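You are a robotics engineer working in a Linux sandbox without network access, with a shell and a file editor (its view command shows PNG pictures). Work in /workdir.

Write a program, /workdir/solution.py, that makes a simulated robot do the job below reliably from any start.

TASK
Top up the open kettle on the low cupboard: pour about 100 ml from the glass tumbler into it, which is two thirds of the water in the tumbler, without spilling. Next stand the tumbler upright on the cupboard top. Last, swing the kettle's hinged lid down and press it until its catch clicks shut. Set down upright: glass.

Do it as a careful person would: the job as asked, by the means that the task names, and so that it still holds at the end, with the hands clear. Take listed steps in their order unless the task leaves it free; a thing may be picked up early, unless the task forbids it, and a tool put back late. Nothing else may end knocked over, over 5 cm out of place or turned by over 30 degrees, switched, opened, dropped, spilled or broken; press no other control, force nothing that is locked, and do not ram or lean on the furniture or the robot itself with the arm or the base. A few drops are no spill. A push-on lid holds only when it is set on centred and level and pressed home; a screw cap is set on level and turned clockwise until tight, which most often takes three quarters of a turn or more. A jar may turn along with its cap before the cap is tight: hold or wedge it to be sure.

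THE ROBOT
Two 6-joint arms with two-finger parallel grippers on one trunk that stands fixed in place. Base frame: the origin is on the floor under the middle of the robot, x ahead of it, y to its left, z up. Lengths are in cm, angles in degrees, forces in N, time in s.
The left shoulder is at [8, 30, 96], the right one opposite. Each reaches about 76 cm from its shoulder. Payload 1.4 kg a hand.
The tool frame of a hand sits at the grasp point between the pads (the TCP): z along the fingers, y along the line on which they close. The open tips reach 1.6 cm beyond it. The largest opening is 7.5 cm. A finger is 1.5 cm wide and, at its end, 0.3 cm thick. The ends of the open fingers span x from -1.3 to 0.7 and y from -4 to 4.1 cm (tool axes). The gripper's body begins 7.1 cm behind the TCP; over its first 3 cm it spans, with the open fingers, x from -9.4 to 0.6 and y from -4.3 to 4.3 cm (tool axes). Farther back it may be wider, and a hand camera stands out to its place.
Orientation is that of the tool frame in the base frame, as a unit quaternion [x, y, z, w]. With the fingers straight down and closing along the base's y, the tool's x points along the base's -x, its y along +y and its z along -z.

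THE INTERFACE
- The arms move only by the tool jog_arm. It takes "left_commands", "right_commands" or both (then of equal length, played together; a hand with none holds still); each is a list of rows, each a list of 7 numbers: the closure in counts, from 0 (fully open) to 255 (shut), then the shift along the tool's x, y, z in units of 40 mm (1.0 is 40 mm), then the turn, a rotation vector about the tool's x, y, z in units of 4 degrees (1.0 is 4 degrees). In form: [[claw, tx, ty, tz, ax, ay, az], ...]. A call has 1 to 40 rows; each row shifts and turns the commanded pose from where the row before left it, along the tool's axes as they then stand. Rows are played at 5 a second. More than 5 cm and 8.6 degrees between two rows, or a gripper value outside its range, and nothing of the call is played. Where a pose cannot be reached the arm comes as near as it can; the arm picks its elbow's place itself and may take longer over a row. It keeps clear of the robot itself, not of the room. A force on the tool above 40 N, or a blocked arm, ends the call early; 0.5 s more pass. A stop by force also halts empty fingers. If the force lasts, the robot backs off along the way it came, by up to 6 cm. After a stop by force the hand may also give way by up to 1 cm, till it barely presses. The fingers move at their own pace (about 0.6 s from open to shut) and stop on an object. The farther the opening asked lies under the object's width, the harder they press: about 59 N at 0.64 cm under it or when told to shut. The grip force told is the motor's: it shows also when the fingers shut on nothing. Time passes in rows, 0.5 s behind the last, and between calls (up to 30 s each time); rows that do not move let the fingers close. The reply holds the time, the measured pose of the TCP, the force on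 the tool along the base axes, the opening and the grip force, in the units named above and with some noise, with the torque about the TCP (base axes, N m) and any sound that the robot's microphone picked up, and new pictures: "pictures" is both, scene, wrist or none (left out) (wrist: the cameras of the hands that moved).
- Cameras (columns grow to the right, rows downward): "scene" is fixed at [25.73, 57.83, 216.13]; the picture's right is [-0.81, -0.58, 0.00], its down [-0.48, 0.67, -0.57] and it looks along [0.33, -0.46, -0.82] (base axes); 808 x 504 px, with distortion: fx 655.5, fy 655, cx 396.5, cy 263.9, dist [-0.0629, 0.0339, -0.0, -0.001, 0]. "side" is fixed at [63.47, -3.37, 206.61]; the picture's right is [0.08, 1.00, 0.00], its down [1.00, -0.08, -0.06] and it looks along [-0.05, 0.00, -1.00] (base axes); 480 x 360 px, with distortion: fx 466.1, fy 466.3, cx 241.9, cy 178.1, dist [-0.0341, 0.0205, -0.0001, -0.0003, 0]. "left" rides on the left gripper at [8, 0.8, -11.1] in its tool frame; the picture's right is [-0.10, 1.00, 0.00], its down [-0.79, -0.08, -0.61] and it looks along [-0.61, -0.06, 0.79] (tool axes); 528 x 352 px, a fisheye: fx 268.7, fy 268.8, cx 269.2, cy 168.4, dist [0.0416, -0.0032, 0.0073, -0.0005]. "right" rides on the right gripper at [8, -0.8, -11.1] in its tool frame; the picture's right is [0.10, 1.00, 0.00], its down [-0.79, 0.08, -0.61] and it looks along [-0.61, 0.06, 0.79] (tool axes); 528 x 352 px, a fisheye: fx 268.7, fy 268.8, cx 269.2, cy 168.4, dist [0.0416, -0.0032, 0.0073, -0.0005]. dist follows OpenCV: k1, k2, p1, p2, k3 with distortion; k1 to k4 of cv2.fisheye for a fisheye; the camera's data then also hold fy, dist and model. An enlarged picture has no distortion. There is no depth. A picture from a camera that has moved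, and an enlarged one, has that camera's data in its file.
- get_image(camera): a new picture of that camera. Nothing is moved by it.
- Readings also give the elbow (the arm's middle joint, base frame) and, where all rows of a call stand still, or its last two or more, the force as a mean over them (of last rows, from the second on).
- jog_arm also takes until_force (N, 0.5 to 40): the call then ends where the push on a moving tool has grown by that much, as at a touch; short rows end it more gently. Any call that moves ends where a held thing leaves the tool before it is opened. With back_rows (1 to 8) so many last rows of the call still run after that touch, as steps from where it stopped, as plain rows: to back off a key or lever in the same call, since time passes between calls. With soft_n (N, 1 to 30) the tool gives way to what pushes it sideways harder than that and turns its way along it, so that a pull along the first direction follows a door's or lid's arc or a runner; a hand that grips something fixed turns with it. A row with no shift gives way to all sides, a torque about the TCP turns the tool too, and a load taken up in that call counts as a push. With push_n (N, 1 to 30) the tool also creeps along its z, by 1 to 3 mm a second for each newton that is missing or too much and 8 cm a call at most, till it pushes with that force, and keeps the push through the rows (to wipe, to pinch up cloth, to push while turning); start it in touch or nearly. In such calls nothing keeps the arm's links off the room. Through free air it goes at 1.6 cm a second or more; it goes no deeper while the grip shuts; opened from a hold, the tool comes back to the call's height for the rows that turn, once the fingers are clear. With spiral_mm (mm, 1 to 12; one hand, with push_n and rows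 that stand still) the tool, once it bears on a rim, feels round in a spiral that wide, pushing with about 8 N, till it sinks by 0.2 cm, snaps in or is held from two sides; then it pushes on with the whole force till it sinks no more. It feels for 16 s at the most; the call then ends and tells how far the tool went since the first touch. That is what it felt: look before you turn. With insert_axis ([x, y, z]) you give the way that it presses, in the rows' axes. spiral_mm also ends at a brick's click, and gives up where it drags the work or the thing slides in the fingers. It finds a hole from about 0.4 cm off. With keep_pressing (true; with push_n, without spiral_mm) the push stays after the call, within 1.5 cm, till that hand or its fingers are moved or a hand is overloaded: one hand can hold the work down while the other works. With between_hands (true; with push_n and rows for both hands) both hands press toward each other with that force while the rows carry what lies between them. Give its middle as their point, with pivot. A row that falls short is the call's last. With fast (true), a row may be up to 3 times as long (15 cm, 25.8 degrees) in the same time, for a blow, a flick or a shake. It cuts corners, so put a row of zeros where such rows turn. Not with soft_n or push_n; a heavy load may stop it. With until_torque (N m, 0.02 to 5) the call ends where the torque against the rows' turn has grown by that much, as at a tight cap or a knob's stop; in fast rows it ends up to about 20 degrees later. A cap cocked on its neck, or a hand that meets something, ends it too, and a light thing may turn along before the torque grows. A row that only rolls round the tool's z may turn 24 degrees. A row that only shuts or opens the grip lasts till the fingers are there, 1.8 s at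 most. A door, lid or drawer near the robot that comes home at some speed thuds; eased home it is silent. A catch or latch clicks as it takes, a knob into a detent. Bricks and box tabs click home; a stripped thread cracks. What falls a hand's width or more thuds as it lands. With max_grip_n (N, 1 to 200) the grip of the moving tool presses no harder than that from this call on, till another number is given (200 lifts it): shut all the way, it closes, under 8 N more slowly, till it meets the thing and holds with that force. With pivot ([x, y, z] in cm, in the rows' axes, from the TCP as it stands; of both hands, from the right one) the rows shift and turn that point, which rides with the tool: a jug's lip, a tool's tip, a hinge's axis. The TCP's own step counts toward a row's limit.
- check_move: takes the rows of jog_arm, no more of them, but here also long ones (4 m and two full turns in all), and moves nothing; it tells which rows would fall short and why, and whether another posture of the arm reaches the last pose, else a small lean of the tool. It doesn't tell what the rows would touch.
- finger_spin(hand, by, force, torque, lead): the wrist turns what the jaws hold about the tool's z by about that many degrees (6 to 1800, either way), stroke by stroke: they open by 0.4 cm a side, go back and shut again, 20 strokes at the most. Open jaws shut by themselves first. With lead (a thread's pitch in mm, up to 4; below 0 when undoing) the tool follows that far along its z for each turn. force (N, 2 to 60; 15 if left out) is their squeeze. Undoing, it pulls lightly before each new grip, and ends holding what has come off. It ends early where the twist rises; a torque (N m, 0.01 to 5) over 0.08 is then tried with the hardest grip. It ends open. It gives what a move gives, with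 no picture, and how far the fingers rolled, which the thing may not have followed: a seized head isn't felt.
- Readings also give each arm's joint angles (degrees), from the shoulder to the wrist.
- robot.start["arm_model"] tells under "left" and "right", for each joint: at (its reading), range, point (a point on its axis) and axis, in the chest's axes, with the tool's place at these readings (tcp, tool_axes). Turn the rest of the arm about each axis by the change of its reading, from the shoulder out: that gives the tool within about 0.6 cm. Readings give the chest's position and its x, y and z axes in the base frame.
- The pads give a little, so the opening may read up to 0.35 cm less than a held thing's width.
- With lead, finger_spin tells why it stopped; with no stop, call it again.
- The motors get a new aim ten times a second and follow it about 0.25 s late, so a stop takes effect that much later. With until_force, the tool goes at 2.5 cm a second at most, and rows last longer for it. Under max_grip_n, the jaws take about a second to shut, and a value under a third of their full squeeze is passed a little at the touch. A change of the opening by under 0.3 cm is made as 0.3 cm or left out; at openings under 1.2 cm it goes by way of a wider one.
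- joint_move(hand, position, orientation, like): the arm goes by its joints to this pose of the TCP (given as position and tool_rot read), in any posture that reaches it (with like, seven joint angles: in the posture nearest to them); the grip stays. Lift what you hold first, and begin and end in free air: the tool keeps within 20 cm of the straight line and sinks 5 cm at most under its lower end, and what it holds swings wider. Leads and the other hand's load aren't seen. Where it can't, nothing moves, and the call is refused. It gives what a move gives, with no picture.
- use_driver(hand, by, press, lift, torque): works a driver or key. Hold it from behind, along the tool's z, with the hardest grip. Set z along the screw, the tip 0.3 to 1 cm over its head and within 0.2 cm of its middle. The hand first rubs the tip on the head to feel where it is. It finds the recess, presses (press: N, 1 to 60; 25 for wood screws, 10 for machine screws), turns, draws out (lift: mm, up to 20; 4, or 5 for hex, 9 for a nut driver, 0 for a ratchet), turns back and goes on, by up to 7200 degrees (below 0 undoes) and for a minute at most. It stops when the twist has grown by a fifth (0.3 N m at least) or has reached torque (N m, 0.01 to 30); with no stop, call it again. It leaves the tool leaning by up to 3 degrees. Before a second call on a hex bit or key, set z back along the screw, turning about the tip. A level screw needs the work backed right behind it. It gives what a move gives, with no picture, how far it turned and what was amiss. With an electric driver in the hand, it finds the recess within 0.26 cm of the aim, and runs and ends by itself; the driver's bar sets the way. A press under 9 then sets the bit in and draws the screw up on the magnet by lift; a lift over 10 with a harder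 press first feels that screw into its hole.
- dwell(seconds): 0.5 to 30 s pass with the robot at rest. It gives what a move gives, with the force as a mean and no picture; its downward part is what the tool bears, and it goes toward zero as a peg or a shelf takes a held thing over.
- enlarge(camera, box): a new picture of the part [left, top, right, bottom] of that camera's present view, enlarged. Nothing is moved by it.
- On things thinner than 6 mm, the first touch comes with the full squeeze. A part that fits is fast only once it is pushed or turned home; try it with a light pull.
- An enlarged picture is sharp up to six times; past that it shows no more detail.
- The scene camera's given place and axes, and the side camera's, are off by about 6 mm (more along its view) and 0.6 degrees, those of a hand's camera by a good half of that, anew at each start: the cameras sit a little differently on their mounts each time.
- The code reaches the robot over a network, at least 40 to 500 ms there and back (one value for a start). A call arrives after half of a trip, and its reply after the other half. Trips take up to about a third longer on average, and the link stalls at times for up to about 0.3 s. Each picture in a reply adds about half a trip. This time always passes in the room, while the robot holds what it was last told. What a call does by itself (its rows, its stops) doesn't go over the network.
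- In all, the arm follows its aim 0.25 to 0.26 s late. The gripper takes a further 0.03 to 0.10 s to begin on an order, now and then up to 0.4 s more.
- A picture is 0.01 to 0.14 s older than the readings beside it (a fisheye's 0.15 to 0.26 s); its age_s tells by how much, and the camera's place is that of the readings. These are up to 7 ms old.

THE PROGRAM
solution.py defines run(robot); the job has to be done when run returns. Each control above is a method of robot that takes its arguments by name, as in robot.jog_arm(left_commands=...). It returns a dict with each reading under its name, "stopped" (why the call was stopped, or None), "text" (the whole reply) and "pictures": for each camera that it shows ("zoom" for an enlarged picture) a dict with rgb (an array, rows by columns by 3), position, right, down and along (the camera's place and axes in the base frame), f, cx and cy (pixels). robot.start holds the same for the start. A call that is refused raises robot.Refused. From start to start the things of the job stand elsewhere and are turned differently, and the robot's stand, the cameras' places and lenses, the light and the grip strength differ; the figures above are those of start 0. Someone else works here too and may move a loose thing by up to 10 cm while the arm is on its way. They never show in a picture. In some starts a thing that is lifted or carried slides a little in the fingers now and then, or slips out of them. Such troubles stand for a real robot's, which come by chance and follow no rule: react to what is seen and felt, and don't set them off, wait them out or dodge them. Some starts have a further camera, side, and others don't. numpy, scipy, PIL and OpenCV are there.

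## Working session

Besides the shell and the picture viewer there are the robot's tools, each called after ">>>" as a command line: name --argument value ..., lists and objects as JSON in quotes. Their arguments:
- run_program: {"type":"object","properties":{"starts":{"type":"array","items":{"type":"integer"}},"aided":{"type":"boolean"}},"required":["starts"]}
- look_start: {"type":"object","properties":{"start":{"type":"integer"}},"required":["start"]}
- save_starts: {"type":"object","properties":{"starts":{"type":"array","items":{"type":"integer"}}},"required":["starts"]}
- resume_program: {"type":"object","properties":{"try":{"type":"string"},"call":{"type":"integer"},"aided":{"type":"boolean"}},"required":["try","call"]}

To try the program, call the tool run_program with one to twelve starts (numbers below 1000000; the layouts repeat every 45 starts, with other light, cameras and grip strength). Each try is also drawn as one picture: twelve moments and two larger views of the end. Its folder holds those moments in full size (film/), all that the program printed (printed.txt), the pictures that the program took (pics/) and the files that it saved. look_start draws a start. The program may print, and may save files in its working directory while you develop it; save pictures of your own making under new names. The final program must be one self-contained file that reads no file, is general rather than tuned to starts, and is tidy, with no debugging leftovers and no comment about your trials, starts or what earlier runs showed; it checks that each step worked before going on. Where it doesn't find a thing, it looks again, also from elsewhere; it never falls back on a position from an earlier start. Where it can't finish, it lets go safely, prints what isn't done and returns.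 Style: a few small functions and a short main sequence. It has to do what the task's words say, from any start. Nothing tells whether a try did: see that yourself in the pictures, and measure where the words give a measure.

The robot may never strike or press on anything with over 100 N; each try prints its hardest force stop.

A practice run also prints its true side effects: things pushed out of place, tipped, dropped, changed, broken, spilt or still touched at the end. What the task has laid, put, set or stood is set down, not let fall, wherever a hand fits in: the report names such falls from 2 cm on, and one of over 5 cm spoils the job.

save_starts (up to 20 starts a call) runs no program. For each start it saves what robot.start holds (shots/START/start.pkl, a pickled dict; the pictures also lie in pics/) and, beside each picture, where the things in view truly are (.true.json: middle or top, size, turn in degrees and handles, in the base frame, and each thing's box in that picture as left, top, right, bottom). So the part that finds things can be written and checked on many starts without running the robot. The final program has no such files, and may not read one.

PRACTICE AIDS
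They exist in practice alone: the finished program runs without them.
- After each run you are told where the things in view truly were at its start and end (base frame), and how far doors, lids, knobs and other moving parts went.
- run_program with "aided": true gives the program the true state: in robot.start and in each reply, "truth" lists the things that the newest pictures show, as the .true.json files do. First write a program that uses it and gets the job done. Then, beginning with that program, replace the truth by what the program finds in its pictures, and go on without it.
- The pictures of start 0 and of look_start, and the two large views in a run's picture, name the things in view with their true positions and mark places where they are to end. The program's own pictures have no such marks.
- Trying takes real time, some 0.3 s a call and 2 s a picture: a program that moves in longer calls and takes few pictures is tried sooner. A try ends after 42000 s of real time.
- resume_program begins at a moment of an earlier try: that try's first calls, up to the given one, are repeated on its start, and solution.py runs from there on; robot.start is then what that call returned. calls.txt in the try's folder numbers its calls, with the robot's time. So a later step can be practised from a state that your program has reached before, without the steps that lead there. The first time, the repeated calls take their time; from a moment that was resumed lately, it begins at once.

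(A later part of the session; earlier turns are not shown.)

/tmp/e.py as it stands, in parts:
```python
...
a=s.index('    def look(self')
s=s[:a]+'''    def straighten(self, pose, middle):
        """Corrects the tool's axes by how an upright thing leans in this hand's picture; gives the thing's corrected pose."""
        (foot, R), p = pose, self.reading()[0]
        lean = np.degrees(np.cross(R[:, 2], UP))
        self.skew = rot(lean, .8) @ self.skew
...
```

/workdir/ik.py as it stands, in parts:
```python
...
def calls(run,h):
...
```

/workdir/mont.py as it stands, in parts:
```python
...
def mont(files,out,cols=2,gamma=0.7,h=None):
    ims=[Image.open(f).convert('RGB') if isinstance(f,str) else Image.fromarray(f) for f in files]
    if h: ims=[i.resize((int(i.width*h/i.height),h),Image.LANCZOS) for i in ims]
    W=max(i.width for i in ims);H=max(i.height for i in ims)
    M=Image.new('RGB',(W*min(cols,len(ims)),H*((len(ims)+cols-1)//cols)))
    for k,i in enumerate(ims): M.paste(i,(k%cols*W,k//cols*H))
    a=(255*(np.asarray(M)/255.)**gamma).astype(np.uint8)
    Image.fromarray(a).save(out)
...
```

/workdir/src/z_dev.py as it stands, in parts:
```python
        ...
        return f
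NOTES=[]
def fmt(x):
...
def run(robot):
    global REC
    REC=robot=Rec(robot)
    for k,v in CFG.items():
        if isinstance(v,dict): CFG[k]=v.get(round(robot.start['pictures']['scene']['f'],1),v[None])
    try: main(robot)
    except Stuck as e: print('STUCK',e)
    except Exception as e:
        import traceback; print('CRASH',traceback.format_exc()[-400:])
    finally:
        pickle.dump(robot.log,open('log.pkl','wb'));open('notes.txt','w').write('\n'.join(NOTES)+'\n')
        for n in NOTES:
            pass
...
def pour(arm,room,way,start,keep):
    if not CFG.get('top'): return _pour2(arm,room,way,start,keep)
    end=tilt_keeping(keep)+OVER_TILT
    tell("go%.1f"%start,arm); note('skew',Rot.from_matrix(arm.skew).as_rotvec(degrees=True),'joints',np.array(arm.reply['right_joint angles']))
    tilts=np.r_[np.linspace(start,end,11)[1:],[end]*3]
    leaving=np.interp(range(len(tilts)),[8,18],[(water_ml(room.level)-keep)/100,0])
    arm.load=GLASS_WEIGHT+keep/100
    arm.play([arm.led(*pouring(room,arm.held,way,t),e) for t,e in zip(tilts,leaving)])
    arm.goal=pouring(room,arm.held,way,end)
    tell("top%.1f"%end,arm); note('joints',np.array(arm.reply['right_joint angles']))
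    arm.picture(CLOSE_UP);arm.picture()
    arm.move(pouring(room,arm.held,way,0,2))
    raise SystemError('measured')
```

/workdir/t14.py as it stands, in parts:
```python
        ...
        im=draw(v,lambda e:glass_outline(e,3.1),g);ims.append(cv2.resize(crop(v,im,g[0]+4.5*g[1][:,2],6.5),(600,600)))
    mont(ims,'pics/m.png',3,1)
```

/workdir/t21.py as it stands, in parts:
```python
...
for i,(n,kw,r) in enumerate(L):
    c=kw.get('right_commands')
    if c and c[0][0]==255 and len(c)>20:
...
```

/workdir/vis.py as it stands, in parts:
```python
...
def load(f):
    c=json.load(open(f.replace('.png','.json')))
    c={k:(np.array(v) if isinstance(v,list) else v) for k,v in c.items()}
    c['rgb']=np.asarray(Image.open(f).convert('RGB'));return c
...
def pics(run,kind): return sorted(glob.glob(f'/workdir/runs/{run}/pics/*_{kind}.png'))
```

```bash
cd /workdir && sed -i "s/raise SystemError('measured')/raise Done/; s/^    except Stuck as e: print('STUCK',e)/    except Done: pass\n    except Stuck as e: print('STUCK',e)/; s/^NOTES=\[\]/NOTES=[]\nclass Done(Exception): pass/" src/z_dev.py; cp final_v9.py solution.py; for s in 87061 42 156 60857 69498 63983 77502; do echo "== $s $(grep ' way ' runs/047_start$s/notes.txt | cut -d' ' -f2-)"; awk '/ go[0-9]/{p=1} p{print}' runs/047_start$s/notes.txt | sed -E 's/miss \[[^ ]+ [^ ]+ [^ ]+ /missR [/; s/trim \[[^ ]+ [^ ]+ [^ ]+ /trimR [/; s/est \[[^]]*\]/est/; s/true \[[^]]*\]/true/; s/ t [0-9.]+//; s/ w [0-9.]+//; s/^[0-9]+ //' | cut -c1-140; done
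```

```text
== 87061 way 60 80 [-2.50 1.00 4.50]
go36.0 r missR [-0.11 0.09 -0.00] trimR [-0.45 -0.54 0.03] est 35.88 true 38
skew [0.83 2.38 0.04] joints [11.70 35.40 0.00 70.90 -0.40 87.90 -35.30]
top75.4 r missR [-1.14 0.66 -0.38] trimR [-0.45 -0.54 0.03] est 74.14 true 76
joints [17.90 44.60 0.00 51.50 21.50 108.10 -65.10]
== 42 way 60 70 [-2.50 0.00 4.50]
go36.0 r missR [-0.40 0.30 -0.40] trimR [-0.39 -0.60 -0.36] est 35.53 true 34
skew [2.07 4.77 -0.06] joints [25.40 14.50 0.00 102.90 -12.60 111.00 -28.00]
top75.5 r missR [-1.25 -0.14 -0.91] trimR [-0.39 -0.60 -0.36] est 74.39 true 74
joints [31.10 26.00 0.00 81.90 14.80 129.10 -50.90]
== 156 way 60 70 [-2.50 0.00 4.50]
go35.8 r missR [-0.62 -0.32 0.03] trimR [0.00 0.00 0.00] est 35.34 true 38
skew [5.40 1.75 0.07] joints [12.40 12.00 0.00 104.00 -7.10 100.30 -34.60]
top75.4 r missR [-1.24 -0.27 -0.60] trimR [0.00 0.00 0.00] est 74.31 true 77
joints [19.50 21.20 0.00 89.70 11.80 121.70 -60.80]
== 60857 way 60 100 [-2.50 0.00 5.50]
go35.8 r missR [0.07 0.24 0.17] trimR [-0.12 0.17 0.53] est 35.91 true 35
skew [1.55 5.50 0.14] joints [1.60 34.70 0.00 71.50 0.50 60.00 -45.20]
top75.2 r missR [-0.70 -0.29 -0.31] trimR [-0.12 0.17 0.53] est 74.50 true 74
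joints [8.40 34.70 0.00 69.90 10.20 83.20 -79.30]
== 69498 way 60 70 [-2.50 0.00 4.50]
go35.8 r missR [-0.11 0.03 -0.14] trimR [-0.57 0.12 -0.11] est 35.69 true 34
skew [-2.62 3.42 0.10] joints [9.10 21.00 0.00 94.40 -9.80 94.50 -28.80]
top75.2 r missR [-1.10 -0.52 -0.49] trimR [-0.57 0.12 -0.11] est 74.38 true 73
joints [15.60 29.30 0.00 77.40 13.80 114.00 -56.30]
== 63983 way 60 70 [-2.50 0.00 4.50]
go35.6 r missR [-0.12 -0.24 -0.19] trimR [-0.48 -0.03 -0.22] est 35.53 true 35
skew [-4.58 1.08 0.04] joints [23.60 17.20 0.00 100.30 -11.30 106.30 -23.00]
top75.1 r missR [-0.95 -0.52 -0.54] trimR [-0.48 -0.03 -0.22] est 74.39 true 74
joints [28.90 28.40 0.00 77.30 19.20 121.40 -47.10]
== 77502 way 60 120 [-1.00 0.00 5.50]
go36.0 r missR [-0.15 -0.58 0.43] trimR [0.18 -0.09 1.00] est 35.59 true 36
skew [2.42 4.76 0.01] joints [-0.70 35.40 0.00 67.80 13.30 39.00 -60.00]
top75.4 r missR [-0.97 -1.63 -0.20] trimR [0.18 -0.09 1.00] est 73.73 true 75
joints [5.60 29.90 0.00 78.10 13.20 62.30 -94.20]
```

```bash
cd /workdir && python3 - <<'P'
from t14 import *
ims=[]
for s in (87061,42,156,60857,69498,63983,77502):
    run=f'047_start{s}';v=load(pics(run,'zoom')[-1]);L=log(run)
    im=(255*(v['rgb']/255.)**.6).astype(np.uint8);h,w=im.shape[:2];im=im[int(.12*h):int(.85*h),int(.2*w):int(.85*w)].copy()
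    cv2.putText(im,str(s),(8,30),0,1,(255,255,0),2);ims.append(im)
    js=[i for i,l in enumerate(L) if l[0]=='jog_arm'];j=js[-2]
    print(s,len(L[j][1]['right_commands']),'rows',[ (l[0][:3],round(l[2].get('time',0)-L[j-1][2].get('time',0),2)) for l in L[j:j+4]],L[j][2]['text'][:0])
mont(ims,'pics/m.png',4,1,400)
P
```

```text
87061 13 rows [('jog', 144.4), ('get', 0), ('enl', 0), ('get', 0)] 
42 13 rows [('jog', 150.7), ('get', 0), ('enl', 0), ('get', 0)] 
156 13 rows [('jog', 126.6), ('get', 0), ('enl', 0), ('get', 0)] 
60857 13 rows [('jog', 156.0), ('get', 0), ('enl', 0), ('get', 0)] 
69498 13 rows [('jog', 96.2), ('get', 0), ('enl', 0), ('get', 0)] 
63983 13 rows [('jog', 153.2), ('get', 0), ('enl', 0), ('get', 0)] 
77502 13 rows [('jog', 87.8), ('get', 0), ('enl', 0), ('get', 0)] 
```

View /workdir/pics/m.png

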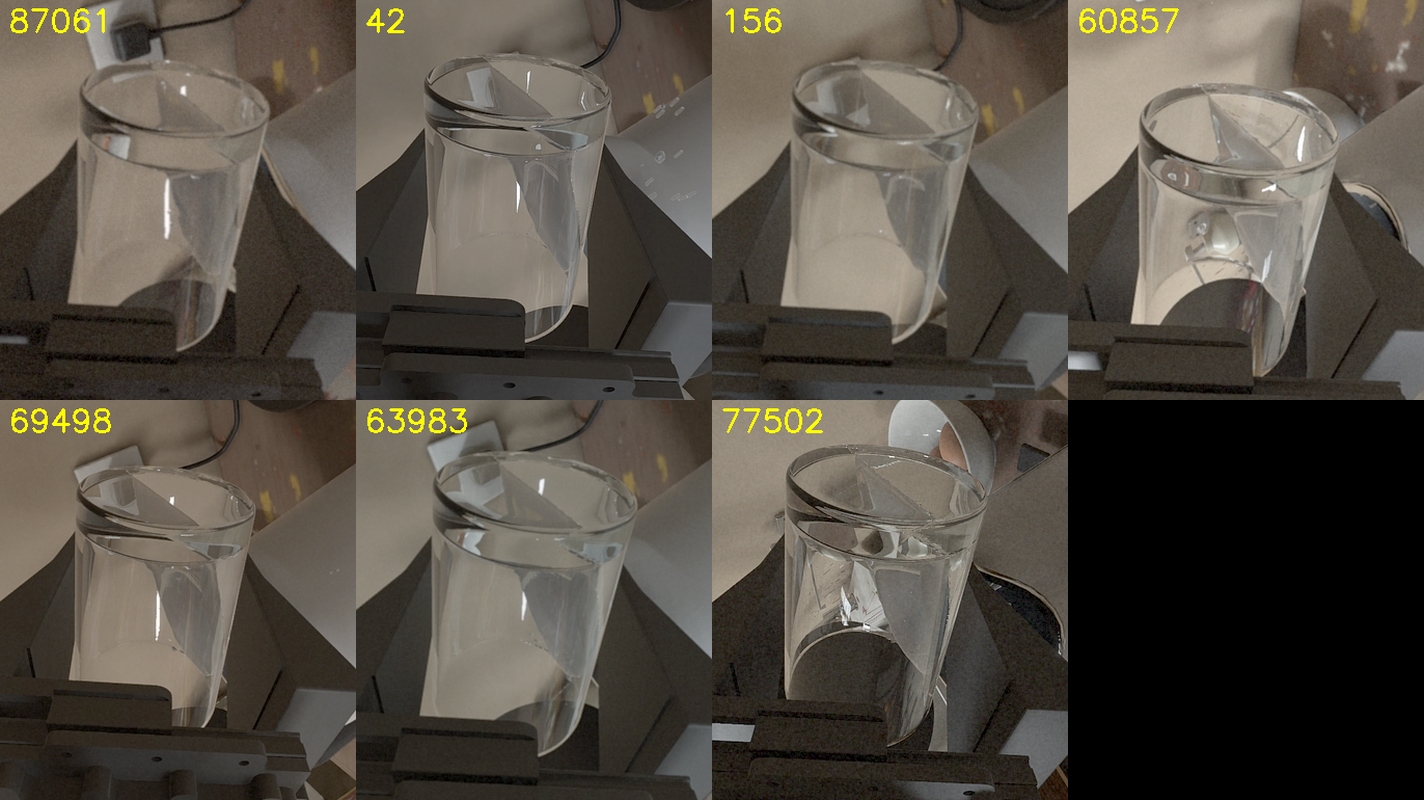

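```bash
cd /workdir && python3 - <<'P'
from t14 import *
for s in (87061,42,156,60857,69498,63983,77502):
    run=f'047_start{s}';L=log(run);T={int(l.split()[0]):float(l.split()[1]) for l in open(f'runs/{run}/calls.txt')}
    js=[i for i,l in enumerate(L) if l[0]=='jog_arm']
    ex=[T[j]-T[j-1]-len(list(L[j][1].values())[0])/5-.5 for j in js[1:]]
    print(s,'extra s: top %.2f back %.2f'%(ex[-2],ex[-1]),'min %.2f median %.2f'%(min(ex),np.median(ex)))
O=pickle.load(open('t24.pkl','rb'));rows=[]
for o in O:
    C=[l.split() for l in open(f"runs/{o['run']}/calls.txt")];T=np.array([float(c[1]) for c in C]);K=[c[3] for c in C]
    gi=[i for i in range(len(K)-1) if K[i]=='get_image' and K[i+1]=='enlarge' and K[i-1]=='jog_arm']
    c=[i for i in range(3,len(K)-3) if K[i-2:i+3]==['jog_arm','enlarge','jog_arm','jog_arm','enlarge'] and 5.4<T[i]-T[i-1]<8 and 3<T[i+1]-T[i]<5.5 and any(i-12<g<i for g in gi)]
    if c:
        i=c[-1];a=[x[1] for x in o['after']]
        if o['run'].endswith('19088'): a=a[:1]
        if o['run'].endswith('50046'): a=a[1:]
        rows.append((np.mean(a),T[i]-T[i-1],T[i+1]-T[i],T[i+2]-T[i+1]))
A=np.array(rows);print(len(A),A.mean(0).round(2),A.std(0).round(2),np.corrcoef(A.T)[0].round(2))
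P
```

```text
87061 extra s: top 0.40 back 0.30 min 0.10 median 0.40
42 extra s: top 0.40 back 0.50 min 0.20 median 0.40
156 extra s: top 0.10 back 0.10 min -0.00 median 0.20
60857 extra s: top 0.40 back 0.40 min 0.20 median 0.40
69498 extra s: top 0.60 back 0.50 min 0.20 median 0.60
63983 extra s: top 0.50 back 0.40 min 0.20 median 0.40
77502 extra s: top 0.20 back 0.10 min -0.00 median 0.20
47 [103.41   6.46   3.92   0.2 ] [8.44 0.16 0.12 0.13] [ 1.   -0.12 -0.2  -0.22]
```

```bash
cd /workdir && cmp solution.py final_v9.py && cmp solution.py runs/044_start87061/solution.py && echo same
```

```text
same
```

>>> run_program --starts '[69498]' --aided true

```text
start 69498: the program ran to its end; ended at 176 s after 74 calls; force stops 0; side effects: none; picture: runs/048_start69498/film.png
truly, at the start (base frame, cm): brush glass middle [59.4, 6.1, 85.0], turned -144.0 degrees; kettle middle [67.0, -11.9, 89.8], turned 90.0 degrees; low cupboard top top [74.8, -10.0, 80.0], turned -90.0 degrees; kettle lid middle [66.9, -9.7, 105.6], turned to 81.9 degrees (shut 0.0, open 82.0); kettle base middle [78.0, -35.2, 81.1], turned -90.0 degrees; kettle switch middle [76.7, -9.5, 82.2], turned to -0.0 degrees (shut 0.0, open 14.0)
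truly, at the end (base frame, cm): brush glass middle [60.5, 6.2, 85.0], turned -142.0 degrees; kettle middle [67.0, -11.9, 89.8], turned 90.0 degrees; low cupboard top top [74.8, -10.0, 80.0], turned -90.0 degrees; kettle lid middle [66.9, -14.7, 99.9], turned to -0.0 degrees (shut 0.0, open 82.0)
truly, parts that move: kettle lid turns from 0 (shut) to 82 (open) degrees: 81.9 at the start, -0 to 81.9 on the way, -0 at the end; kettle switch turns from 0 (shut) to 14 (open) degrees: -0 at the start, -0 to -0 on the way, 0 at the end; left low cupboard door turns from 0 (shut) to 108 (open) degrees: 0 at the start, 0 to 0 on the way, 0 at the end; soap pump slides from 0 (shut) to 13 (open) mm: -0 at the start, -0 to -0 on the way, -0 at the end
Poured about 95 ml of 156 ml; the tumbler stands.
The lid has clicked shut.
```

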